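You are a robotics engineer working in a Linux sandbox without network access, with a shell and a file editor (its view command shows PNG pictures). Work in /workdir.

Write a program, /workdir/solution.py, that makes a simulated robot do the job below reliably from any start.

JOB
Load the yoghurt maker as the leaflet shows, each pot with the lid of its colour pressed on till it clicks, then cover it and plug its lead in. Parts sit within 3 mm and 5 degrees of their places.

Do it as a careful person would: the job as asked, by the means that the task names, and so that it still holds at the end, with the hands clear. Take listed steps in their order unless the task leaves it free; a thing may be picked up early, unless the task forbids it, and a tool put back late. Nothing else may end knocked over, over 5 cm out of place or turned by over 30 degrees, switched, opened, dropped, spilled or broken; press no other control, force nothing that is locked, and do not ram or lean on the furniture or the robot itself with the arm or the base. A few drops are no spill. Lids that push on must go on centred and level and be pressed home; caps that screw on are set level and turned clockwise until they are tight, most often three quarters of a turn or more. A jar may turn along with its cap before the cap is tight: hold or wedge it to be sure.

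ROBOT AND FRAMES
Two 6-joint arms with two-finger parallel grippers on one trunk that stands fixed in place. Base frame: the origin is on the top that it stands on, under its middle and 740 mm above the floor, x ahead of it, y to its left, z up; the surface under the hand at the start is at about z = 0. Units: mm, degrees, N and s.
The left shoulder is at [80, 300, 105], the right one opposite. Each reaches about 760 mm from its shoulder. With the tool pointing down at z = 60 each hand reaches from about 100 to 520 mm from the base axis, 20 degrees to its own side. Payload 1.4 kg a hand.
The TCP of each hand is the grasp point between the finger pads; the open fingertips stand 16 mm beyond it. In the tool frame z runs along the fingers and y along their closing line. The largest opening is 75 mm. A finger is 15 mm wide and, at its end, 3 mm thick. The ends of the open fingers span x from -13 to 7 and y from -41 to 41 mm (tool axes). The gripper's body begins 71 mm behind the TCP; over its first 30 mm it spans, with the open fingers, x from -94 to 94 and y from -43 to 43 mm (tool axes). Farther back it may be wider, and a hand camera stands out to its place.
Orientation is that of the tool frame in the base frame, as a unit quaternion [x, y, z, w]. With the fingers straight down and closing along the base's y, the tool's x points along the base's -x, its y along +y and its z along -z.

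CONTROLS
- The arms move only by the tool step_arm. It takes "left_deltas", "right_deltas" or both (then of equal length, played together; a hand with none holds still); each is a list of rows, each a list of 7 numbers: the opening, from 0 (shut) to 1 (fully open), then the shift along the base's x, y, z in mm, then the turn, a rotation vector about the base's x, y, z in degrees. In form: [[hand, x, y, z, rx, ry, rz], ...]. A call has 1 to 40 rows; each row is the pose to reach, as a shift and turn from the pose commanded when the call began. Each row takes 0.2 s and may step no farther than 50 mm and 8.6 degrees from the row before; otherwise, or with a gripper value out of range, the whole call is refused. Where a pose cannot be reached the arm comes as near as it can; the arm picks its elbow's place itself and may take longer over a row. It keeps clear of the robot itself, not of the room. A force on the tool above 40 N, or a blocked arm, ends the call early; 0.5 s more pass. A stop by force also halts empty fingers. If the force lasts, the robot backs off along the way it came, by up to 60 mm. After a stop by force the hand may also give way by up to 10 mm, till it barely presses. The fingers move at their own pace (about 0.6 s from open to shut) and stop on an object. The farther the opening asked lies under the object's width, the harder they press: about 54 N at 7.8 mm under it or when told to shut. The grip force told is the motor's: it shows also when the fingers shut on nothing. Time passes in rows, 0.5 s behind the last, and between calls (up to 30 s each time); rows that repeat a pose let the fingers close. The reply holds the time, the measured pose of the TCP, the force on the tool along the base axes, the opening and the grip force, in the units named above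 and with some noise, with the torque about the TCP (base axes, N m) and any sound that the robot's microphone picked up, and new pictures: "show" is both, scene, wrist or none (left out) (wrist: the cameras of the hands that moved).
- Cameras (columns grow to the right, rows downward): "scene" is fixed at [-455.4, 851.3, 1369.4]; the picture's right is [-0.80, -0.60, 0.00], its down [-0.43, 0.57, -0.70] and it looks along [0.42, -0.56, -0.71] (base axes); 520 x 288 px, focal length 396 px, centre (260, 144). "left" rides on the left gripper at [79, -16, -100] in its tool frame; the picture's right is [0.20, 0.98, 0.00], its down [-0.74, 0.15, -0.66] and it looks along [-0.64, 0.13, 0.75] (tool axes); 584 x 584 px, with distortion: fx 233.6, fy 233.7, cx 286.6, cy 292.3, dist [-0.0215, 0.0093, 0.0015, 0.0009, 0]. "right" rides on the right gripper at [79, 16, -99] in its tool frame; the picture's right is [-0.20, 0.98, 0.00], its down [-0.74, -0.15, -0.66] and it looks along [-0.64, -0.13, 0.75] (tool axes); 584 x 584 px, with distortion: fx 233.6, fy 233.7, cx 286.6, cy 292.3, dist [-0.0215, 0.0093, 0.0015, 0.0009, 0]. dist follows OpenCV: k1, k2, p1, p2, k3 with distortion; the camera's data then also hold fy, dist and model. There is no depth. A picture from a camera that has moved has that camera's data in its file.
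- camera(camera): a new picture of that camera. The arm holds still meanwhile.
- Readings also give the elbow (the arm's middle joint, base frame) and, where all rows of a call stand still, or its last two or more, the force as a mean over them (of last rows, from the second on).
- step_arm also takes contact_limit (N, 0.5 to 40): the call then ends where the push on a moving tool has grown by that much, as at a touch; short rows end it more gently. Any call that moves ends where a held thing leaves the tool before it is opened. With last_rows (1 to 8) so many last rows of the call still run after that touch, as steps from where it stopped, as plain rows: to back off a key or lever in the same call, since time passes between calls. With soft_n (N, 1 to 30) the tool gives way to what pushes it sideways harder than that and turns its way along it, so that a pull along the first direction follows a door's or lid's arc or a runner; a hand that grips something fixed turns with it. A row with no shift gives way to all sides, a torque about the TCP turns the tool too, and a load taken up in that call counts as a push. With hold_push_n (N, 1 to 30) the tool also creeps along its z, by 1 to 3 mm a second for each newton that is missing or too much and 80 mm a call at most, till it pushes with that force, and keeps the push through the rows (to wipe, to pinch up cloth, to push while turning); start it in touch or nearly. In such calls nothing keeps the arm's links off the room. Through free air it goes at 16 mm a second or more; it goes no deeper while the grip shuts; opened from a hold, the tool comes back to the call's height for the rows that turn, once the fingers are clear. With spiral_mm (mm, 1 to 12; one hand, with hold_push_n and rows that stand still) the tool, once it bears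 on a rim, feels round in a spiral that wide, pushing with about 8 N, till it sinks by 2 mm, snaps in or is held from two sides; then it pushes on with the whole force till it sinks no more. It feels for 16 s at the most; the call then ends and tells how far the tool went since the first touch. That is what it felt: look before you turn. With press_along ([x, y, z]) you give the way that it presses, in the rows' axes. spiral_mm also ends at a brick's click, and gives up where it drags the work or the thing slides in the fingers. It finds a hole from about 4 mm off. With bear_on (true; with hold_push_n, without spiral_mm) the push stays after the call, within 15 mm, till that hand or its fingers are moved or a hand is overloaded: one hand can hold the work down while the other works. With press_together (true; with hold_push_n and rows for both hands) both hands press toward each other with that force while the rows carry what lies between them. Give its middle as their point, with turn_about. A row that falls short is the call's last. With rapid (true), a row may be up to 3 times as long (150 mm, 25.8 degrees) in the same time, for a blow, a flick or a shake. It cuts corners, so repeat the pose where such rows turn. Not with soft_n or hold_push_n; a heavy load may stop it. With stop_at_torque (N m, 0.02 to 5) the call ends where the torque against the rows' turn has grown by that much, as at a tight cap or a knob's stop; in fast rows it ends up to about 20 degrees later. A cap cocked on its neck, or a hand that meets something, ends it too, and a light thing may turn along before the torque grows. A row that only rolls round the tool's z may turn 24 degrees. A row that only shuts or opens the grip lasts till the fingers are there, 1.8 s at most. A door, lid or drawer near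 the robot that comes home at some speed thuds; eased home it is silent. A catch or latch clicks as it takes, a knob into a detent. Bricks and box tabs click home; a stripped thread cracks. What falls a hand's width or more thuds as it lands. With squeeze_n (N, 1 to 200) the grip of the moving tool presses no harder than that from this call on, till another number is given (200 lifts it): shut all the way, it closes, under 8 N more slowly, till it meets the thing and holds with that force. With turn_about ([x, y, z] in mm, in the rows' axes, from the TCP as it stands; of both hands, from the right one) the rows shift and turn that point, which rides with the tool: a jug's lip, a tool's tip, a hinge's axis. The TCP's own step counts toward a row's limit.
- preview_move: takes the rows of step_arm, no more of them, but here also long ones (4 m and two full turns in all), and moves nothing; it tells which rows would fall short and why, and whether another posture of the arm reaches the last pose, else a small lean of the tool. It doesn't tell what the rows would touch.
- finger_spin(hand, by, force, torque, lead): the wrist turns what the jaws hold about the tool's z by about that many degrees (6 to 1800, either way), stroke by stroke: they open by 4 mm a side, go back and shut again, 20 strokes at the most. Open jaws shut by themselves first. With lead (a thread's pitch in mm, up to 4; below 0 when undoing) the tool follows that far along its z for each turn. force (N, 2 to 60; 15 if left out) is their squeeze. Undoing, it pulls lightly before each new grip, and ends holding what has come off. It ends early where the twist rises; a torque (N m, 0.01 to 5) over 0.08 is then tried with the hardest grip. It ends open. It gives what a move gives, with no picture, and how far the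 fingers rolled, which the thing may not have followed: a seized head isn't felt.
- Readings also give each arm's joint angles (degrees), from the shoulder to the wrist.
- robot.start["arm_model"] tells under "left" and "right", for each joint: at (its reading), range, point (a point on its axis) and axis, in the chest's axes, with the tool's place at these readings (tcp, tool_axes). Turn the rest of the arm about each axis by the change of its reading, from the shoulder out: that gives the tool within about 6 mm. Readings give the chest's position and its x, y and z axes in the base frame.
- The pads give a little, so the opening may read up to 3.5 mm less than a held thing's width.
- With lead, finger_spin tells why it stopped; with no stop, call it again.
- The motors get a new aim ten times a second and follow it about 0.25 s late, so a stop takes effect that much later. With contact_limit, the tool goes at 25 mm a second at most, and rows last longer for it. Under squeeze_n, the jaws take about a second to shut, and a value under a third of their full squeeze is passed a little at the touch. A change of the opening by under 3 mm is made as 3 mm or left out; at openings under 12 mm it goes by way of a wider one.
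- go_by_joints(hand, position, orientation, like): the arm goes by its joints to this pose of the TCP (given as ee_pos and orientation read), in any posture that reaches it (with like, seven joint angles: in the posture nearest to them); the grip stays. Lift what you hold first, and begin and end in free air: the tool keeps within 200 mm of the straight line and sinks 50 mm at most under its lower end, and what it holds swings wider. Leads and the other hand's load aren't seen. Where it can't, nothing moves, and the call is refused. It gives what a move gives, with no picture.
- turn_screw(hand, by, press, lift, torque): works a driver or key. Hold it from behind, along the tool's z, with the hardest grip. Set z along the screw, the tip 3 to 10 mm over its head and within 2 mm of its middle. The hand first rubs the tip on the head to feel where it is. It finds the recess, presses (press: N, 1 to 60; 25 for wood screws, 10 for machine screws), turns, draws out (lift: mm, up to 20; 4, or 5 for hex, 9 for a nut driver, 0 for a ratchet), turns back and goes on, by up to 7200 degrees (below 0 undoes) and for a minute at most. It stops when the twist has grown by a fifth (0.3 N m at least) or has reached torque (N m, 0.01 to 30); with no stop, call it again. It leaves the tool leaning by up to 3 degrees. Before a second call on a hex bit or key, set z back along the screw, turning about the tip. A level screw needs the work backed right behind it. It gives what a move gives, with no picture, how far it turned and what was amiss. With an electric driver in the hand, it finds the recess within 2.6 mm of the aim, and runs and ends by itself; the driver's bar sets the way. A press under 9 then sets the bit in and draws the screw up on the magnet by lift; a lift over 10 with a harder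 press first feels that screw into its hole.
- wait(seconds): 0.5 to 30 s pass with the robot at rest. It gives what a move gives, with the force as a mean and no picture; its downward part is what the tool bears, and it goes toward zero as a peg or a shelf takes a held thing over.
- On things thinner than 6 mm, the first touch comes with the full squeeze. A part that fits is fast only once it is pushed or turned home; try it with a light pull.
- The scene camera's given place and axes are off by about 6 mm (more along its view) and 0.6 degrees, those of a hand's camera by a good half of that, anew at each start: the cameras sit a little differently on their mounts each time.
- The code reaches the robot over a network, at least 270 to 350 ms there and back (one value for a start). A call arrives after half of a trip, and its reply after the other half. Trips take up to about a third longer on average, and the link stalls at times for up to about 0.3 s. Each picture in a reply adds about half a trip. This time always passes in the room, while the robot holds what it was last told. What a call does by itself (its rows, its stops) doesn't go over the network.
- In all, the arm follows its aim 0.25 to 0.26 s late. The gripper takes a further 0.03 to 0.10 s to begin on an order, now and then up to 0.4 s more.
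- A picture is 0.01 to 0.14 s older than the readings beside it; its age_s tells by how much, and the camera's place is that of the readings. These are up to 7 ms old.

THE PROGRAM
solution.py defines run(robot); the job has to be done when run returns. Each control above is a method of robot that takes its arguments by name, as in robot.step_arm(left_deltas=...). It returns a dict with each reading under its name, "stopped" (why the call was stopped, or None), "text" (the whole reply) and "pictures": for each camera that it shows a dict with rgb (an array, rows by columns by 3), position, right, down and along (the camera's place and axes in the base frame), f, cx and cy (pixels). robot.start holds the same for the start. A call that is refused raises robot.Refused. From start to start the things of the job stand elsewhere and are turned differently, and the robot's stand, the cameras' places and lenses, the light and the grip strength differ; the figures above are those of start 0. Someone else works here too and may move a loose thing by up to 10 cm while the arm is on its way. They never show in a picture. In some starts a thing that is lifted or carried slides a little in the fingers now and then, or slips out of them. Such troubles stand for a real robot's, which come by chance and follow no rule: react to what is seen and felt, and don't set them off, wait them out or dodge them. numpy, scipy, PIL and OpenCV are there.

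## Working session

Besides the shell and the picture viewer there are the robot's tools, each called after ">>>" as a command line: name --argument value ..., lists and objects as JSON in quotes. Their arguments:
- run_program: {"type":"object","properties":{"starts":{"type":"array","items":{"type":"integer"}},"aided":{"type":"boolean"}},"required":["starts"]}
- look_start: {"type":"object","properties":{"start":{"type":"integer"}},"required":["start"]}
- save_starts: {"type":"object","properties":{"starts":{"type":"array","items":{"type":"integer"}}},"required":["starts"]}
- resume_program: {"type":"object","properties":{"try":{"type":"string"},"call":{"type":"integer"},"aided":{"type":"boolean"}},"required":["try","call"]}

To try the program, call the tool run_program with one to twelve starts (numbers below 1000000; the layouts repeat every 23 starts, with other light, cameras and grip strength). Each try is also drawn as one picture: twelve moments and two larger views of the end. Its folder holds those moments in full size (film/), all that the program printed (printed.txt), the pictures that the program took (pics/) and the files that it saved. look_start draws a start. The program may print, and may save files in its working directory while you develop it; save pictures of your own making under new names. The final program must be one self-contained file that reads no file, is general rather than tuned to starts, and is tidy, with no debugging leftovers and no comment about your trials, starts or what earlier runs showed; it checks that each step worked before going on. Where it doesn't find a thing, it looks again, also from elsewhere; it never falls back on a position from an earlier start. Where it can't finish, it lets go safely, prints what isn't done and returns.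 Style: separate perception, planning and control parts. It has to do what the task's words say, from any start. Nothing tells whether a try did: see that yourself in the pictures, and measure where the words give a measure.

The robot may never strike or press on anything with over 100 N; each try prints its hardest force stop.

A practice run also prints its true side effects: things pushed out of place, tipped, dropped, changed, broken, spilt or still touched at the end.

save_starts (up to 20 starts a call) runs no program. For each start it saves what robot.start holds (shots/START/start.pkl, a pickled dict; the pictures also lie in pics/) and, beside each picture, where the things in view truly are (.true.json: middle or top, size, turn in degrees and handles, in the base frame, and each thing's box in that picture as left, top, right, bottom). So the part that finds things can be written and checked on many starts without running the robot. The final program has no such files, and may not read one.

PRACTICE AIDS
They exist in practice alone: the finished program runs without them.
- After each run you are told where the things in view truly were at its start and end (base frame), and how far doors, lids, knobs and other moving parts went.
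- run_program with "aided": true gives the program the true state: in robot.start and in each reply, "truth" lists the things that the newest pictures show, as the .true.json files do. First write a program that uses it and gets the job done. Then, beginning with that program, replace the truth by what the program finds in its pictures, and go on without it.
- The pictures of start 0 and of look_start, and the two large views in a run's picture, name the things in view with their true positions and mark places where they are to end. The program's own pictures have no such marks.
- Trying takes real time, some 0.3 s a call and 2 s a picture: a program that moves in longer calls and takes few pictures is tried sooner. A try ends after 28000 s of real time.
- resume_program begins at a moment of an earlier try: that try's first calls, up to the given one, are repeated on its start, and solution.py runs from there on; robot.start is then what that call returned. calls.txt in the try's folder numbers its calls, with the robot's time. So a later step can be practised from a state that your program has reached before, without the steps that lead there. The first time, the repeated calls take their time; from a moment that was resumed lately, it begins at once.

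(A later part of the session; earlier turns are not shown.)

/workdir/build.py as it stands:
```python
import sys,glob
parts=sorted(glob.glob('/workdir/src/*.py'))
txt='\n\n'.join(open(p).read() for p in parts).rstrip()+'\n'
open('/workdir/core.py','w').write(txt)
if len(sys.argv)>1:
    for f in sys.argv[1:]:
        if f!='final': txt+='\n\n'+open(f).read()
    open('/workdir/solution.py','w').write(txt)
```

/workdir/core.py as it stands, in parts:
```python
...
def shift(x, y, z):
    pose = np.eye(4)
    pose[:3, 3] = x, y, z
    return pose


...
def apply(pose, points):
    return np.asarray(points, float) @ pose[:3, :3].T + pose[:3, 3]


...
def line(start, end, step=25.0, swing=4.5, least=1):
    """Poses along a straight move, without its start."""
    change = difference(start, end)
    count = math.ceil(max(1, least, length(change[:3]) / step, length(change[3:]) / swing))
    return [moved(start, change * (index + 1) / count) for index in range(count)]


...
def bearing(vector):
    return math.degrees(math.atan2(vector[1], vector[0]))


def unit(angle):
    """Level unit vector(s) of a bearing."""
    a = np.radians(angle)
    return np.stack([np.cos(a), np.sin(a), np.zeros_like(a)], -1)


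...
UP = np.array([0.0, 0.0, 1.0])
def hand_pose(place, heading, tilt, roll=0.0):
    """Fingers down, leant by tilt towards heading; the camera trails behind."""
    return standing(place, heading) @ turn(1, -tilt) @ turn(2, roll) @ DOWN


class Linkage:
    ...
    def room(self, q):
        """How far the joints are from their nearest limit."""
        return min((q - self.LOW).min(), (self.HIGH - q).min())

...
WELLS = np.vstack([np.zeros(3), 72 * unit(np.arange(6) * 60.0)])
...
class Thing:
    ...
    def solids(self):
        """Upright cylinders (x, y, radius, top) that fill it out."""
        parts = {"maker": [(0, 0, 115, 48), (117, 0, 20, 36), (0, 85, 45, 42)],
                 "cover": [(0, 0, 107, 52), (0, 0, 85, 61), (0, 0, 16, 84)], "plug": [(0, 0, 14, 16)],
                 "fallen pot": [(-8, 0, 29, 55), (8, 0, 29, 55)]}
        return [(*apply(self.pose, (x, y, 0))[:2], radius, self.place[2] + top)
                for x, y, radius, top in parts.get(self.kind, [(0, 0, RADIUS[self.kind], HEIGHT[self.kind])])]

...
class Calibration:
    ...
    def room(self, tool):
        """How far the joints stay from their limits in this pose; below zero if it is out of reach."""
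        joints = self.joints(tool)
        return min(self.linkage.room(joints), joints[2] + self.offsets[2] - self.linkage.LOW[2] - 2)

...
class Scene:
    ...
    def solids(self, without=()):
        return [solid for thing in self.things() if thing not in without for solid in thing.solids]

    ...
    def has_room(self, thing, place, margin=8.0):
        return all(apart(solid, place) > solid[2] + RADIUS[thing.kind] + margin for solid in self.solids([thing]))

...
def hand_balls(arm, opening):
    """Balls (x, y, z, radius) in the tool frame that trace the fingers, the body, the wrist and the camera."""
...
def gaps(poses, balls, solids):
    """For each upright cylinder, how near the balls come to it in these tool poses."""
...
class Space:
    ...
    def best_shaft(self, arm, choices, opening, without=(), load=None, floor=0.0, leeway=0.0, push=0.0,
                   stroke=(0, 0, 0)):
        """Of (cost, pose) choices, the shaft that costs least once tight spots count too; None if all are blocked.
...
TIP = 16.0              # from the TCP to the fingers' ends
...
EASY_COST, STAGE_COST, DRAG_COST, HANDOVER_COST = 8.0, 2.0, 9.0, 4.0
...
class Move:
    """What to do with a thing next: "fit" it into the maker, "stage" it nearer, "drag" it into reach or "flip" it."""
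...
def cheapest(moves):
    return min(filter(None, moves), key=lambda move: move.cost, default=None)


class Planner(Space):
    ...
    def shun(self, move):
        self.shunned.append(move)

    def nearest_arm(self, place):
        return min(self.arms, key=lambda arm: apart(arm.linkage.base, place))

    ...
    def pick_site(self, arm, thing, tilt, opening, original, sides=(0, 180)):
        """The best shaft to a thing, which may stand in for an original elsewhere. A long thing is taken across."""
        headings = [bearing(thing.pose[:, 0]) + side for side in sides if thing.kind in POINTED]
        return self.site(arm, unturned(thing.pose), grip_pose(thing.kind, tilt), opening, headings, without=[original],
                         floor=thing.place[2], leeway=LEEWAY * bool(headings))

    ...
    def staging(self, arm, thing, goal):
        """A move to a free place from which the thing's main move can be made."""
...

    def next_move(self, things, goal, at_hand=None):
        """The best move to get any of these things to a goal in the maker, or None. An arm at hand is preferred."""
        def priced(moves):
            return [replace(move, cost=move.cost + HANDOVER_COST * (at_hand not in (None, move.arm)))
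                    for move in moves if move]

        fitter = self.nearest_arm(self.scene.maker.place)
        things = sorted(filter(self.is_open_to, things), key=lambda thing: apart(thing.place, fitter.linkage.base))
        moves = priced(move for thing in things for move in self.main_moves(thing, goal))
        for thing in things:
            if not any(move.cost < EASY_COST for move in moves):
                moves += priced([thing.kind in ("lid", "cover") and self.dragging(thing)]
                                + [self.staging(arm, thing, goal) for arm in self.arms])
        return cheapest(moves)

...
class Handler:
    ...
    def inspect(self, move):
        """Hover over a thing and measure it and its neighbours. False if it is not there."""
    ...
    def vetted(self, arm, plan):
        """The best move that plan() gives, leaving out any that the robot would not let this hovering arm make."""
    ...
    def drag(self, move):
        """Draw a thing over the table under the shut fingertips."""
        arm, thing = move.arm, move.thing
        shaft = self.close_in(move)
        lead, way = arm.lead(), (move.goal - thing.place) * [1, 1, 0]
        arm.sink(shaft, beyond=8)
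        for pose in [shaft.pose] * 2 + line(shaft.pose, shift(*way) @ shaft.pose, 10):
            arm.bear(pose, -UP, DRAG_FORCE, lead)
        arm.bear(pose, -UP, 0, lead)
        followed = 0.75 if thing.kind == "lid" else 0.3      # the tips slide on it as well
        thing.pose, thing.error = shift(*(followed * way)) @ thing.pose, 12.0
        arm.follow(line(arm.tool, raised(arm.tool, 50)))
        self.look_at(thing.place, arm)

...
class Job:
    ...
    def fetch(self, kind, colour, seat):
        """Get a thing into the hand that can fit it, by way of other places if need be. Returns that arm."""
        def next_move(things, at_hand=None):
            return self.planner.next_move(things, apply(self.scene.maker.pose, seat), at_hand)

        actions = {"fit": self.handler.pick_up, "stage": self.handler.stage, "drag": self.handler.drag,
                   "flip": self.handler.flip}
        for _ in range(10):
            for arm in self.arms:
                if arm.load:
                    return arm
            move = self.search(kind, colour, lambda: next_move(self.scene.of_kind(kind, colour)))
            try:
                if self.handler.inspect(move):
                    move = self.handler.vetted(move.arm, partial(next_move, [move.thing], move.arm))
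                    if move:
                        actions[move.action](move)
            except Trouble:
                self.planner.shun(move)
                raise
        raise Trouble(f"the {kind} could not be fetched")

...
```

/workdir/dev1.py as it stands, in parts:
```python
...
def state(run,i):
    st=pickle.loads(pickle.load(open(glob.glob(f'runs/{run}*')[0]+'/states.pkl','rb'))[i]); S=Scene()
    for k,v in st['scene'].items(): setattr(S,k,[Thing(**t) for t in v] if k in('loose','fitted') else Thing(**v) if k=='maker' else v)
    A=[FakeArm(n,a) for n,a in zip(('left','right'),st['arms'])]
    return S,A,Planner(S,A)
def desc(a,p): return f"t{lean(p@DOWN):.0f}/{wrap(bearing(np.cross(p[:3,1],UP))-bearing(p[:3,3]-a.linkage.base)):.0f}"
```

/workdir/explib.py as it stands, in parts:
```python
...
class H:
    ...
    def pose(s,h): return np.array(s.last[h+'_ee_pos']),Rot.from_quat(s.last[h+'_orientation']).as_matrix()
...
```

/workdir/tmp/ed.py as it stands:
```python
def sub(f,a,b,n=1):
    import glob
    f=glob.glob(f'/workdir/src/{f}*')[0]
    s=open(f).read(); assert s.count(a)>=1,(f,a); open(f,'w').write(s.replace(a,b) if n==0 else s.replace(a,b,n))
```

```bash
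cd /workdir && PYTHONPATH=tmp python3 - <<'E'
from ed import sub
sub('65','''    def next_move(self''','''    def shoving(self, thing):
        """A move that shoves a fallen pot lengthwise by the shut fingertips, away from what leaves them no room."""
        arm, others = self.nearest_arm(thing.place), self.scene.solids([thing])
        outward, hand = bearing(thing.place - arm.linkage.base), hand_balls(arm, 0)
        for stroke, side in product((90, 70, 50), (0, 180)):
            ahead = unit(bearing(thing.pose[:, 0]) + side)
            there = replace(thing, pose=shift(*((stroke - 10) * ahead)) @ thing.pose)
            if self.scene.has_room(thing, there.place, 0) and self.pick_site(arm, there, 15, 64, thing):
                poses = [(abs(aside) / 45 + tilt / 20,
                          hand_pose(thing.place - 48 * ahead + 8 * UP, outward + aside, tilt) @ shift(0, 0, -TIP))
                         for tilt, aside in product((0, 10, 25), range(-90, 91, 15))]
                pick = self.best_shaft(arm, [(cost, pose) for cost, pose in poses if gaps(
                    line(pose, shift(*(stroke * ahead)) @ pose, 10), hand, others).min() > 5], 0)
                if pick:
                    return Move("drag", arm, thing, pick, thing.place + stroke * ahead, DRAG_COST + pick.cost)
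        return None

    def next_move(self''')
sub('65','''                                + [self.staging(arm, thing, goal) for arm in self.arms])
        return cheapest(moves)''','''                                + [self.staging(arm, thing, goal) for arm in self.arms])
        return cheapest(moves or [self.shoving(thing) for thing in things if thing.kind == "fallen pot"])''')
sub('75','followed = 0.75 if thing.kind == "lid" else 0.3      # the tips','followed = 0.3 if thing.kind == "cover" else 0.75       # the tips')
sub('80','''                if self.handler.inspect(move):
                    move = self.handler.vetted(move.arm, partial(next_move, [move.thing], move.arm))
                    if move:
                        actions[move.action](move)
''','''                if not self.handler.inspect(move):
                    self.planner.shun(move)
                elif move := self.handler.vetted(move.arm, partial(next_move, [move.thing], move.arm)):
                    actions[move.action](move)
''')
E
python3 --version; cat > tmp/j2.py <<'E'
from dev1 import *
S,A,P=state('079_start165',5); t=[t for t in S.loose if t.kind=='fallen pot'][0]; a=A[1]
goal=apply(S.maker.pose,WELLS[6]+24*UP); t0=time.process_time()
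m=P.next_move([t],goal); print(m and (m.action,m.arm.name,desc(m.arm,m.pick.pose),apply(m.pick.pose,16*UP),m.goal,m.cost),time.process_time()-t0)
E
./py tmp/j2.py; ./mk 079_start165 5 6
```

```text
Python 3.13.15
None 2.001665891
196 485s STEP 5 load_pot ('purple', 6) cpu112
```

```bash
cd /workdir && ls && ls src tmp | head -100 && diff -r src tmp/src_079 | head -150
```

```text
ba0.py
build.py
core.py
dev0.py
dev1.py
exp
explib.py
kin0.py
mk
mont.py
pics
py
refine.py
runs
shots
solution.py
src
start0
tmp
trc
src:
10_head.py
20_geometry.py
30_view.py
40_shapes.py
45_find.py
50_calibrate.py
55_scene.py
60_room.py
65_plan.py
70_control.py
75_handle.py
80_job.py

tmp:
b.png
ba.pkl
c1.py
c33.py
e.py
e1.py
e2.py
e3.py
e4.py
e5.py
e6.py
e7.py
e8.py
e9.py
ed.py
f1.py
f2.py
f3.py
fd.pkl
g1.py
g2.py
g3.py
g4.py
g5.py
g6.py
g7.py
gm.pkl
h1.py
h10.py
h11.py
h12.py
h2.py
h3.py
h4.py
h5.py
h6.py
h7.py
h8.py
h9.py
i1.py
i10.py
i11.py
i12.py
i2.py
i3.py
i4.py
i5.py
i6.py
i7.py
i8.pkl
i8.py
i9.py
j1.py
j2.py
k1.py
k2.py
l1.py
l2.py
lay.py
lay2.py
lg.py
lint.py
m1.py
main.py
nd.py
o1.txt
o2.txt
obs.pkl
p0.py
p0a.txt
p1.py
p2.py
p3.py
p4.py
p5.py
p6.py
p7.py
pd.sh
pd1.py
pr.py
prof
q1.py
q2.py
q3.py
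q4.py
diff -r src/65_plan.py tmp/src_079/65_plan.py
190,206d189
<     def shoving(self, thing):
<         """A move that shoves a fallen pot lengthwise by the shut fingertips, away from what leaves them no room."""
<         arm, others = self.nearest_arm(thing.place), self.scene.solids([thing])
<         outward, hand = bearing(thing.place - arm.linkage.base), hand_balls(arm, 0)
<         for stroke, side in product((90, 70, 50), (0, 180)):
<             ahead = unit(bearing(thing.pose[:, 0]) + side)
<             there = replace(thing, pose=shift(*((stroke - 10) * ahead)) @ thing.pose)
<             if self.scene.has_room(thing, there.place, 0) and self.pick_site(arm, there, 15, 64, thing):
<                 poses = [(abs(aside) / 45 + tilt / 20,
<                           hand_pose(thing.place - 48 * ahead + 8 * UP, outward + aside, tilt) @ shift(0, 0, -TIP))
<                          for tilt, aside in product((0, 10, 25), range(-90, 91, 15))]
<                 pick = self.best_shaft(arm, [(cost, pose) for cost, pose in poses if gaps(
<                     line(pose, shift(*(stroke * ahead)) @ pose, 10), hand, others).min() > 5], 0)
<                 if pick:
<                     return Move("drag", arm, thing, pick, thing.place + stroke * ahead, DRAG_COST + pick.cost)
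<         return None
< 
220c203
<         return cheapest(moves or [self.shoving(thing) for thing in things if thing.kind == "fallen pot"])
---
>         return cheapest(moves)
diff -r src/75_handle.py tmp/src_079/75_handle.py
188c188
<         followed = 0.3 if thing.kind == "cover" else 0.75       # the tips slide on it as well
---
>         followed = 0.75 if thing.kind == "lid" else 0.3      # the tips slide on it as well
diff -r src/80_job.py tmp/src_079/80_job.py
86,89c86,89
<                 if not self.handler.inspect(move):
<                     self.planner.shun(move)
<                 elif move := self.handler.vetted(move.arm, partial(next_move, [move.thing], move.arm)):
<                     actions[move.action](move)
---
>                 if self.handler.inspect(move):
>                     move = self.handler.vetted(move.arm, partial(next_move, [move.thing], move.arm))
>                     if move:
>                         actions[move.action](move)
```

```bash
cd /workdir && cat src/65_plan.py; cat tmp/j2.py; cat src/60_room.py
```

```text
# =============================================================================
# Planning: grips and moves
# =============================================================================

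@dataclass
class Grip:
    """How the fingers take one kind of thing."""
    height: float           # over the thing's foot
    width: float
    approach: float         # the opening on the way to it
    release: float          # the opening that lets it go
    fitting_tilt: float     # the most that the hand may lean when it fits the thing into the maker


GRIPS = {"pot": Grip(39, 53.3, 75, 64, 35), "fallen pot": Grip(27, 53.3, 75, 64, 0),
         "lid": Grip(12.5, 54.4, 75, 66, 45), "cover": Grip(77, 31, 60, 55, 45),
         "plug": Grip(10, 18.9, 45, 40, 5), "maker": Grip(36, 20.7, 40, 40, 10)}
TILTS = (15, 10, 20, 5, 25, 0, 30, 35, 40, 45, 50, 55, 60, 64, 68, 72)
# For what lies the wrong way up: the hand's lean when it takes it, how it is set down, and the hand's way from there.
FLIPS = {"lid": (45, shift(-30, 0, 27.3) @ turn(1, 85), (55, 0, -8)), "fallen pot": (48, ON_FOOT, (0, 0, 0))}
TIP = 16.0              # from the TCP to the fingers' ends
WEB = 36.0              # from the maker's middle to the wall between two wells
LID_FORCE, PLUG_FORCE, DRAG_FORCE, FLIP_FORCE = 33.0, 30.0, 7.0, 14.0
FLIP_SQUEEZE, FULL_SQUEEZE = 12.0, 200.0
EASY_COST, STAGE_COST, DRAG_COST, HANDOVER_COST = 8.0, 2.0, 9.0, 4.0


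def grip_pose(kind, tilt):
    """The tool in the frame of a thing that it grips, heading along x. A level hand holds by its very tips."""
    level = max(0.0, tilt - 55) / 20
    return hand_pose((GRIPS[kind].height + 4 * level) * UP, 0, tilt) @ shift(0, 0, -9 - 4 * level)


@dataclass
class Move:
    """What to do with a thing next: "fit" it into the maker, "stage" it nearer, "drag" it into reach or "flip" it."""
    action: str
    arm: object
    thing: Thing
    pick: Shaft
    goal: np.ndarray
    cost: float


def cheapest(moves):
    return min(filter(None, moves), key=lambda move: move.cost, default=None)


class Planner(Space):
    """Chooses arms, grips and places."""

    def shun(self, move):
        self.shunned.append(move)

    def nearest_arm(self, place):
        return min(self.arms, key=lambda arm: apart(arm.linkage.base, place))

    def is_open_to(self, thing):
        """Whether the table is charted on the way out to a thing, so that nothing unknown can stand in that way."""
        base = self.nearest_arm(thing.place).linkage.base
        way = thing.place - np.outer((70, 140), unit(bearing(thing.place - base)))
        return apart(thing.place, base) < 400 or self.scene.charted(way, 60).min() > 0.58

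    def site(self, arm, frame, grip, opening, headings=(), **options):
        """The best shaft to a grip on a thing in this frame, with one of these headings or else from any side."""
        place = frame[:3, 3]
        outward, step = bearing(place - arm.linkage.base), 5 if apart(place, arm.linkage.base) < 160 else 15
        asides = [wrap(heading - outward) for heading in headings] or range(-90, 91, step)
        choices = [(abs(aside) / 45, frame @ turn(2, outward + aside) @ grip) for aside in asides]
        return self.best_shaft(arm, choices, opening, **options)

    def pick_site(self, arm, thing, tilt, opening, original, sides=(0, 180)):
        """The best shaft to a thing, which may stand in for an original elsewhere. A long thing is taken across."""
        headings = [bearing(thing.pose[:, 0]) + side for side in sides if thing.kind in POINTED]
        return self.site(arm, unturned(thing.pose), grip_pose(thing.kind, tilt), opening, headings, without=[original],
                         floor=thing.place[2], leeway=LEEWAY * bool(headings))

    def drop_site(self, action, arm, load, place, without=()):
        """The best shaft down which a held thing, posed in the tool frame, gets to a place."""
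        return self.site(arm, shift(*place), inverse(load.pose), GRIPS[load.kind].release, load=load, without=without,
                         push=LID_FORCE * ((action, load.kind) == ("fit", "lid")))

    def landing(self, action, arm, places):
        """A shaft for an arm's load at the first of these places that has one, or None.

        What is held so low down that the fingers would touch first may fall the last bit.
        """
        shafts = (self.drop_site(action, arm, arm.load, place + fall * UP) for place in places for fall in (0, 4))
        return next(filter(None, shafts), None)

    def carry(self, action, arm, thing, goal, original=None):
        """The best way for one arm to take a thing to a goal in one grip, or None."""
        best, sizes = None, GRIPS[thing.kind]
        for opening, tilt in product((sizes.approach, sizes.release), TILTS):
            cost = abs(tilt - 14) / 10 + 2 * (opening < sizes.approach)
            if action == "fit" and tilt > sizes.fitting_tilt or best and cost >= best.cost:
                continue
            pick = self.pick_site(arm, thing, tilt, opening, original)
            drop = pick and self.drop_site(action, arm, in_hand(pick.pose, thing), goal, [thing, original])
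            if drop:
                best = cheapest([best, Move(action, arm, thing, pick, goal, cost + pick.cost + drop.cost)])
        return best

    def spots(self, thing, arm, margin=0.0):
        """Free places, first those that are handy for this arm and the one at the maker, and far from the unknown."""
        fitter, free = self.nearest_arm(self.scene.maker.place), self.scene.free_spots(thing, margin)

        def cost(spot, charted):
            ranges = [apart(spot, one.linkage.base) for one in (arm, fitter)]
            return (sum(max(0, 260 - far) * 3 + max(0, far - 330) for far in ranges) + 1500 * max(0.0, 0.92 - charted)
                    + 3 * max(0.0, 170 - length(spot)) + 0.2 * apart(spot, thing.place))

        spread = []
        for spot in free[np.argsort(list(map(cost, free, self.scene.charted(free, 160))))]:
            if len(spread) < 12 and all(apart(spot, other) > 40 for other in spread):
                spread.append(spot)
        return spread

    def free_landing(self, arm):
        """A shaft for an arm's load at a free place on the table, or None."""
        return self.landing("stage", arm, self.spots(replace(arm.load, pose=arm.tool @ arm.load.pose), arm))

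    def flip_sites(self, arm, thing, load, without=()):
        """Free places, each with a shaft down which a held lid gets onto its rim, or a fallen pot onto its foot."""
        _, set_down, stroke = FLIPS[thing.kind]
        grip = set_down @ inverse(load.pose)
        for spot in self.spots(thing, arm, 0.7 * stroke[0]):
            shaft = self.site(arm, shift(*spot), grip, GRIPS[thing.kind].release, load=load, without=without,
                              leeway=LEEWAY, stroke=stroke @ grip[:3, :3])
            if shaft:
                yield spot, shaft

    def flipping(self, arm, thing, original=None):
        """A move that takes an upturned lid or a fallen pot in a grip in which it can be set right, or None."""
        pick = self.pick_site(arm, thing, FLIPS[thing.kind][0], FULL_OPENING, original, sides=(0,))
        if pick and any(self.flip_sites(arm, thing, in_hand(pick.pose, thing), [thing, original])):
            return Move("flip", arm, thing, pick, thing.place, pick.cost)
        return None

    def main_moves(self, thing, goal, original=None):
        """The moves that fit a thing from where it is, or that flip it if it needs that first."""
        if thing.upturned or thing.kind == "fallen pot":
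            return (self.flipping(arm, thing, original) for arm in self.arms)
        return [self.carry("fit", self.nearest_arm(self.scene.maker.place), thing, goal, original)]

    def staging(self, arm, thing, goal):
        """A move to a free place from which the thing's main move can be made."""
        if thing.kind not in POINTED and not self.carry("stage", arm, thing, thing.place):
            return None
        for spot in self.spots(thing, arm):
            move, there = self.carry("stage", arm, thing, spot), standing(spot, bearing(spot - arm.linkage.base))
            if move and any(self.main_moves(replace(thing, pose=there), goal, thing)):
                return replace(move, cost=move.cost + STAGE_COST)
        return None

    def dragging(self, thing):
        """A move that draws a lid or the cover by the shut fingertips: nearer if it is far, or away from an arm's foot.

        The tips hook over a lid's far edge if they get there. If they only press on its top they may slide,
        so then the stroke is too short for them to slide off and flip it.
        """
        arm = self.nearest_arm(thing.place)
        outward, far = bearing(thing.place - arm.linkage.base), apart(thing.place, arm.linkage.base)
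        top, outs = (HEIGHT["lid"], (36, 16, 4)) if thing.kind == "lid" else (COVER_TOP, (-34, -46, -58))

        def tips(out, *angles):
            return hand_pose(thing.place + top * UP + out * unit(outward), *angles) @ shift(0, 0, -TIP)

        if far > 400:       # with the camera out to one side
            choices = [(tilt / 10 + (outs[0] - out) / 4, tips(out, outward, tilt, roll))
                       for out, tilt, roll in product(outs, (45, 52, 58, 63), (90, -90))]
        else:
            choices = [(abs(aside) / 45 + out / 4, tips(out, outward + aside, tilt))
                       for out, tilt, aside in product((0, 6, 16), (0, 5, 10, 20), range(-60, 61, 5))]
        pick = (far > 400 or far < 160) and self.best_shaft(arm, choices, 0, without=[thing])
        if not pick:
            return None
        out = (apply(pick.pose, TIP * UP) - thing.place) @ unit(outward)
        stroke = 24 if far < 160 else -out - 20 if 0 < out < RADIUS["lid"] else -80

        def open_part(aside):
            steps = np.outer(np.linspace(0, stroke, 11), unit(outward + aside))
            free = [gaps([shift(*step) @ pick.pose], hand_balls(arm, 0), self.scene.solids([thing])).min() > 5
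                    and self.scene.has_room(thing, thing.place + step, 2) for step in steps[1:]]
            return steps[np.cumprod(free).sum()]

        way = max(map(open_part, (0, 20, -20)), key=lambda way: round(length(way)))
        return Move("drag", arm, thing, pick, thing.place + way, DRAG_COST + pick.cost) if length(way) > 15 else None

    def shoving(self, thing):
        """A move that shoves a fallen pot lengthwise by the shut fingertips, away from what leaves them no room."""
        arm, others = self.nearest_arm(thing.place), self.scene.solids([thing])
        outward, hand = bearing(thing.place - arm.linkage.base), hand_balls(arm, 0)
        for stroke, side in product((90, 70, 50), (0, 180)):
            ahead = unit(bearing(thing.pose[:, 0]) + side)
            there = replace(thing, pose=shift(*((stroke - 10) * ahead)) @ thing.pose)
            if self.scene.has_room(thing, there.place, 0) and self.pick_site(arm, there, 15, 64, thing):
                poses = [(abs(aside) / 45 + tilt / 20,
                          hand_pose(thing.place - 48 * ahead + 8 * UP, outward + aside, tilt) @ shift(0, 0, -TIP))
                         for tilt, aside in product((0, 10, 25), range(-90, 91, 15))]
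                pick = self.best_shaft(arm, [(cost, pose) for cost, pose in poses if gaps(
                    line(pose, shift(*(stroke * ahead)) @ pose, 10), hand, others).min() > 5], 0)
                if pick:
                    return Move("drag", arm, thing, pick, thing.place + stroke * ahead, DRAG_COST + pick.cost)
        return None

    def next_move(self, things, goal, at_hand=None):
        """The best move to get any of these things to a goal in the maker, or None. An arm at hand is preferred."""
        def priced(moves):
            return [replace(move, cost=move.cost + HANDOVER_COST * (at_hand not in (None, move.arm)))
                    for move in moves if move]

        fitter = self.nearest_arm(self.scene.maker.place)
        things = sorted(filter(self.is_open_to, things), key=lambda thing: apart(thing.place, fitter.linkage.base))
        moves = priced(move for thing in things for move in self.main_moves(thing, goal))
        for thing in things:
            if not any(move.cost < EASY_COST for move in moves):
                moves += priced([thing.kind in ("lid", "cover") and self.dragging(thing)]
                                + [self.staging(arm, thing, goal) for arm in self.arms])
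        return cheapest(moves or [self.shoving(thing) for thing in things if thing.kind == "fallen pot"])

    def plugging(self, plug, maker, margin, without=()):
        """The best grip for taking the plug to the socket of a maker in this pose and pushing it home, or None.

        The hand heads towards the lead, so that its camera looks down on the socket.
        The joints have to stay a margin from their limits.
        """
        seat = maker @ PLUG_SEAT
        tail, anchor = apply(seat, (-70, 0, 0)), apply(plug.pose, (-450, 0, 0))
        in_the_way = crosses_cylinder(anchor - maker[:3, 3], tail[None] - maker[:3, 3], RADIUS["maker"] + 10, 99).any()
        carried, swung = apart(seat[:3, 3], plug.place), wrap(bearing(seat[:, 0]) - bearing(plug.pose[:, 0]))
        strain = 50 * in_the_way + max(0.0, apart(tail, anchor) - 420) / 15 + (carried / 120) ** 4 + (swung / 90) ** 2
        moves = []
        for arm, tilt in product(self.arms, (0, 3, GRIPS["plug"].fitting_tilt)):
            grip = turn(2, 180) @ grip_pose("plug", tilt)
            joints = arm.calibration.joints(seat @ grip)
            room = min(arm.linkage.room(joints + arm.linkage.give(joints, PLUG_FORCE * seat[:3, 0])),
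                       *(arm.calibration.room(seat @ shift(*offset) @ grip) for offset in ((0, 0, 0), (-30, 0, 25))))
            pick = room > margin and self.best_shaft(arm, [(0.0, plug.pose @ grip)], GRIPS["plug"].approach, without,
                                                     floor=plug.place[2], leeway=LEEWAY)
            if pick:
                cost = strain + pick.cost + tilt / 10 + 2 * max(0.0, 1 - room / 10)
                moves.append(Move("fit", arm, plug, pick, seat[:3, 3], cost))
        return cheapest(moves)

    def maker_turn(self, plug, reluctance):
        """By how much to turn the maker for the plug to reach its socket; not at all if that is nearly as good."""
        moves = {angle: self.plugging(plug, self.scene.maker.pose @ turn(2, angle), 4, self.scene.loose)
                 for angle in range(-180, 181, 5) if abs(angle) != 5}
        options = [(move.cost + abs(angle) / 90 + reluctance * bool(angle), angle)
                   for angle, move in moves.items() if move]
        if not options:
            raise Trouble("there is no way to get the plug into the socket")
        return min(options)[1]

    def stroke(self, angle):
        """A grip on a wall between two wells by which the empty maker can be turned that far."""
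        maker = self.scene.maker
        arm, choices = self.nearest_arm(maker.place), []
        for wall, side, tilt in product(range(0, 360, 60), (90, -90), (0, 5, 10)):
            grip = turn(2, wall) @ standing((WEB, 0, 0), side) @ grip_pose("maker", tilt)
            end = maker.pose @ turn(2, angle) @ grip
            if shaft_over(arm, end, hand_balls(arm, 40), self.ceiling):
                choices.append((tilt / 10 + 2 * max(0.0, 1 - arm.calibration.room(end) / 20), maker.pose @ grip))
        pick = self.best_shaft(arm, choices, GRIPS["maker"].approach, without=[maker])
        if pick is None:
            raise Trouble("there is no way to take hold of the maker")
        return Move("turn", arm, maker, pick, maker.place, pick.cost)

    def lookout(self, place, arm=None):
        """An arm, and a pose from which its camera has a near look at a place."""
        arm = arm or self.nearest_arm(place)
        radius = float(np.clip(apart(place, arm.linkage.base) - 70, 190, 560))
        tilt = np.interp(radius, (300, 560), (15, 48))
        return arm, stance(arm, bearing(place - arm.linkage.base), radius, self.ceiling + 70, tilt)
from dev1 import *
S,A,P=state('079_start165',5); t=[t for t in S.loose if t.kind=='fallen pot'][0]; a=A[1]
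goal=apply(S.maker.pose,WELLS[6]+24*UP); t0=time.process_time()
m=P.next_move([t],goal); print(m and (m.action,m.arm.name,desc(m.arm,m.pick.pose),apply(m.pick.pose,16*UP),m.goal,m.cost),time.process_time()-t0)
# =============================================================================
# Planning: the room that a hand needs
# =============================================================================

MAST = [(0, 0, 56, 48), (0, 0, 30, 900)]        # upright cylinders: x, y, radius, top
MAST_GUARD = [(0, 0, 56, 62), (0, 0, 42, 900)]  # what the robot keeps hands out of
JOINT_MARGIN, LEAST_GAP, LEEWAY = 4.0, 1.5, 25.0


def hand_balls(arm, opening):
    """Balls (x, y, z, radius) in the tool frame that trace the fingers, the body, the wrist and the camera."""
    z, far, near, thick = np.transpose([
        (16, -6.5, 6.5, 2.5), (8, -12, 7, 3.5), (0, -18, 8, 4.5), (-8, -24, 8.5, 5.5), (-16, -31, 9, 7),
        (-24, -38, 9.5, 9.5), (-32, -47, 10, 12), (-40, -59, 10.5, 15), (-46, -72, 10.5, 17), (-52, -93, 11, 20),
        (-71, -93, 11, 21.5)])
    fingers = [np.c_[x, side * (opening / 2 + y), z, 0 * z]
               for x in np.linspace(far, near, 4) for y in (0 * z, thick) for side in (1, -1)]
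    body = list(product((-94, -42, 11), (-43, 0, 43), (-58, -101), (0,)))
    return np.vstack(fingers + [body, (-44, 0, -135, 35), (-44, 0, -175, 35), (84, 17 * arm.linkage.side, -105, 21)])


def load_balls(load):
    """Points round the foot of a held thing, in the tool frame. The wide cover may swing a good deal lower."""
    if load is None:
        return np.zeros((0, 4))
    swing = max(25.0, lean(inverse(load.pose) @ DOWN) - 20) if load.kind == "cover" else 0.0
    return np.c_[apply(load.pose, rings((RADIUS[load.kind],), -swing)), np.zeros(16)]


def gaps(poses, balls, solids):
    """For each upright cylinder, how near the balls come to it in these tool poses."""
    solids = np.array(solids, float)
    if not len(poses) or not len(balls):
        return np.full(len(solids), np.inf)
    points = np.vstack([apply(pose, balls[:, :3]) for pose in poses])[:, None]
    aside = np.hypot(points[..., 0] - solids[:, 0], points[..., 1] - solids[:, 1]) - solids[:, 2]
    above = points[..., 2] - solids[:, 3]
    distance = np.where((aside > 0) & (above > 0), np.hypot(aside, above), np.maximum(aside, above))
    return (distance - np.tile(balls[:, 3], len(poses))[:, None]).min(0)


def arm_rods(linkage, joints):
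    """Rods (end, end, radius) round an arm's base plate, shoulder and upper arm, which the robot keeps hands out of."""
    shoulder = linkage.frames(joints)[0]
    joint, elbow = apply(shoulder, [(0, 0, 0), (0, 0, linkage.UPPER)])
    return [(linkage.base + (0, -77, 26), linkage.base + (0, 77, 26), 45), (linkage.base + (0, 0, 85), joint, 54),
            (joint, elbow, 48)]


def rod_gap(points, sizes, start, end, radius):
    along = np.clip((points - start) @ (end - start) / length(end - start) ** 2, 0, 1)
    return (np.linalg.norm(points - start - np.outer(along, end - start), axis=1) - sizes).min() - radius


@dataclass
class Shaft:
    """The way up from a working pose to the height of travel."""
    pose: np.ndarray
    offsets: tuple = ((0.0,) * 6,)      # shifts and turns of the pose, by growing height
    cost: float = 0.0
    opening: float = FULL_OPENING       # of the fingers, for which there is room in it

    def at(self, height):
        offsets = np.transpose(self.offsets)
        change = [np.interp(height, offsets[2], values) for values in offsets]
        return moved(self.pose, np.r_[change[:2], height, change[3:]])

    @property
    def height(self):
        return self.offsets[-1][2]

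    @property
    def top(self):
        return self.at(self.height)

    def between(self, start, end):
        """Poses from one height to another."""
        return [self.at(height) for height in np.linspace(start, end, 2 + int(abs(end - start) / 20))]


def shaft_over(arm, pose, balls, ceiling, margin=JOINT_MARGIN, leeway=0.0):
    """Straight up till all balls are over the ceiling, or None if there is no way.

    Where the joints' range ends, the hand leans outwards by up to the leeway, and is drawn in.
    """
    calibration, inward = arm.calibration, unit(bearing(arm.linkage.base - pose[:3, 3]))
    rise = max(0.0, ceiling - (apply(pose, balls[:, :3])[:, 2] - balls[:, 3]).min())
    offsets, pull, tilt, strain = [], 0.0, 0.0, calibration.strain(pose)
    for height in np.linspace(0, rise, 1 + math.ceil(rise / 12)):
        while True:
            offset = np.r_[height * UP + pull * inward, tilt * np.cross(UP, inward)]
            there = moved(pose, offset)
            if calibration.room(there) >= margin and calibration.strain(there) <= strain:
                break
            if tilt + 1 <= min(leeway, height / 5):
                tilt += 1
            elif pull + 4 <= 1.4 * height:
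                pull += 4
            else:
                return None
        offsets.append(offset)
    return Shaft(pose, tuple(offsets))


def stance(arm, swing, radius, z, tilt):
    """A pose that faces away from the arm's foot."""
    return hand_pose(arm.linkage.base + radius * unit(swing) + z * UP, swing, tilt)


def rest_pose(arm):
    return stance(arm, -60 * arm.linkage.side, 190, 167, 9)


class Space:
    """Finds free ways for one hand among the things of a scene, while the other arm rests."""

    def __init__(self, scene, arms):
        self.scene, self.arms = scene, arms
        self.shunned = []       # moves that have turned out not to work

    @property
    def ceiling(self):
        """The height over which hands and loads travel."""
        return max([118.0] + [solid[3] + 22 for solid in self.scene.solids()])

    def body_gap(self, arm, poses, balls):
        """How near the hand comes to the mast and the arms' feet, and the arm to the mast, as the robot reckons it."""
        resting = [rod for other in self.arms if other is not arm
                   for rod in arm_rods(other.linkage, other.linkage.joints(rest_pose(other)))]
        found = [99.0]
        for pose in poses:
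            wrist = apply(pose, -Linkage.TOOL) * [1, 1, 0]
            found.append(rod_gap(np.zeros((1, 3)), MAST_GUARD[1][2], arm.linkage.base, wrist, 25))
            if pose[0, 3] < 310:
                joints = arm.calibration.joints(pose)
                read = arm.linkage.forward(joints)
                points = apply(read, balls[:, :3])
                found += [rod_gap(points, 0.4 * balls[:, 3], *rod) for rod in resting + arm_rods(arm.linkage, joints)]
                found.append(gaps([read], balls, MAST_GUARD).min())
        return min(found)

    def can_push(self, arm, pose, force, balls):
        """Whether the motors may lead the joints as far as it takes to push down in this pose."""
        joints = arm.calibration.joints(pose)
        aimed = joints + arm.linkage.give(joints, -force * UP)
        return arm.linkage.room(aimed) > 0 and self.body_gap(arm, [arm.calibration.tool(aimed)], balls) > 0

    def failures(self, arm, pose, opening):
        """How often a grip like this one has turned out not to work."""
        changes = (difference(pose, move.pick.pose) for move in self.shunned
                   if (move.arm, move.pick.opening) == (arm, opening))
        return sum(length(change[:3]) < 15 and length(change[3:]) < 7 for change in changes)

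    def best_shaft(self, arm, choices, opening, without=(), load=None, floor=0.0, leeway=0.0, push=0.0,
                   stroke=(0, 0, 0)):
        """Of (cost, pose) choices, the shaft that costs least once tight spots count too; None if all are blocked.

        At the shaft's foot the hand may have to push down with a force, or to make a stroke, given in tool axes.
        """
        hand, carried, ceiling = hand_balls(arm, opening), load_balls(load), self.ceiling
        solids = self.scene.solids(without) + MAST + [(0, 0, 9999, floor)]
        best = None
        for cost, pose in sorted(choices, key=lambda choice: choice[0]):
            if best and cost >= best.cost:
                break
            shaft = shaft_over(arm, pose, np.vstack([hand, carried]), ceiling, leeway=leeway)
            if shaft is None:
                continue
            poses = [moved(pose, offset) for offset in shaft.offsets]
            drawn_in = [pose for pose, offset in zip(poses, shaft.offsets) if offset[:2].any()]
            poses += line(pose, pose @ shift(*stroke))
            pressed = raised(pose, -7 if push else 0)
            free = np.minimum(gaps(poses + [pressed], hand, solids), gaps(drawn_in, carried, solids) - 4)
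            if free.min() < LEAST_GAP or arm.calibration.room(poses[-1]) < JOINT_MARGIN:
                continue
            if push and not self.can_push(arm, pose, push, hand):
                continue
            body = self.body_gap(arm, poses, hand)
            if body >= LEAST_GAP:
                tightness = (np.maximum(1 - free / 12, 0) ** 2).sum() + 2 * max(0.0, 1 - body / 25) ** 2
                stretch = arm.calibration.strain(pose) + max(0.0, 1 - arm.calibration.room(pose) / 20)
                shaft.opening = opening
                shaft.cost = (cost + 3 * tightness + 2 * stretch + length(shaft.offsets[-1][:2]) / 40
                              + 6 * self.failures(arm, pose, opening))
                best = min(best or shaft, shaft, key=lambda shaft: shaft.cost)
        return best

    def way_up(self, arm, balls):
        """From where the tool is to the height of travel. A load is kept level if that can be done."""
        margin = min(1.0, arm.calibration.room(arm.tool))
        for leeway in (0, 3, 8, LEEWAY) if arm.load else (LEEWAY,):
            shaft = shaft_over(arm, arm.tool, balls, self.ceiling, margin, leeway)
            if shaft:
                return shaft.between(0, shaft.height)
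        return line(arm.tool, raised(arm.tool, 50))

    def route(self, arm, end, opening, load=None):
        """Up, round the arm's foot where nothing is in the way, and on to a pose at the height of travel."""
        balls = np.vstack([hand_balls(arm, opening), load_balls(load)])
        base, up = arm.linkage.base, self.way_up(arm, balls)
        start, solids = up[-1], self.scene.solids() + MAST
        least_room = min(1.0, arm.calibration.room(start), arm.calibration.room(end)) - 1

        def free(poses):
            return np.r_[gaps(poses, balls, solids), self.body_gap(arm, poses, balls)]

        @cache
        def is_open(one, other, wanted, slack):
            path = sweep(base, stops[one], stops[other])
            return (min(map(arm.calibration.room, path)) > least_room - slack
                    and (free(path) > np.minimum(at_ends - 3, wanted)).all())

        at_ends, (stops, detours) = free([start, end]), self.detours(arm, start, end)
        for demands, detour in product(((10.0, 0.0), (10.0, 2.0), (1.0, 2.0)), detours):
            legs = list(zip([0, *detour], [*detour, 1]))
            if all(is_open(*leg, *demands) for leg in legs):
                return up + [pose for one, other in legs for pose in sweep(base, stops[one], stops[other])]
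        raise Trouble(f"the {arm.name} hand finds no free way")

    @staticmethod
    def detours(arm, start, end):
        """Poses to pass through, beginning with start and end, and lists of their numbers to try in turn."""
        base, stops = arm.linkage.base, [start, end]
        swings, radii = zip(*((bearing(pose[:3, 3] - base), apart(pose[:3, 3], base)) for pose in stops))

        def numbered(poses):
            stops.extend(poses)
            return list(range(len(stops) - len(poses), len(stops)))

        def beside(pose, swing, radius):
            steps = [(other - radius) * unit(swing) for other in (min(*radii, 450), 300, 210)]
            return [shift(*step) @ pose for step in steps + [90 * unit(angle) for angle in (0, 50, -50)]]

        leaving, arriving = (numbered(beside(*one)) for one in zip((start, end), swings, radii))
        height, tilt = max(start[2, 3], end[2, 3]), (lean(start @ DOWN) + lean(end @ DOWN)) / 2
        halfway = [stance(arm, np.mean(swings), radius, height, tilt) for radius in (np.mean(radii), 300, 210)]
        middles = [[number] for number in numbered(halfway)]
        direct = [[]] if apart(start[:3, 3], end[:3, 3]) < 80 else []
        pairs = sorted(product(leaving, arriving), key=sum)
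        return stops, (direct + [list(pair) for pair in zip(leaving[:3], arriving)] + middles
                       + [[one, *middle, other] for middle in [[]] + middles for one, other in pairs])
```

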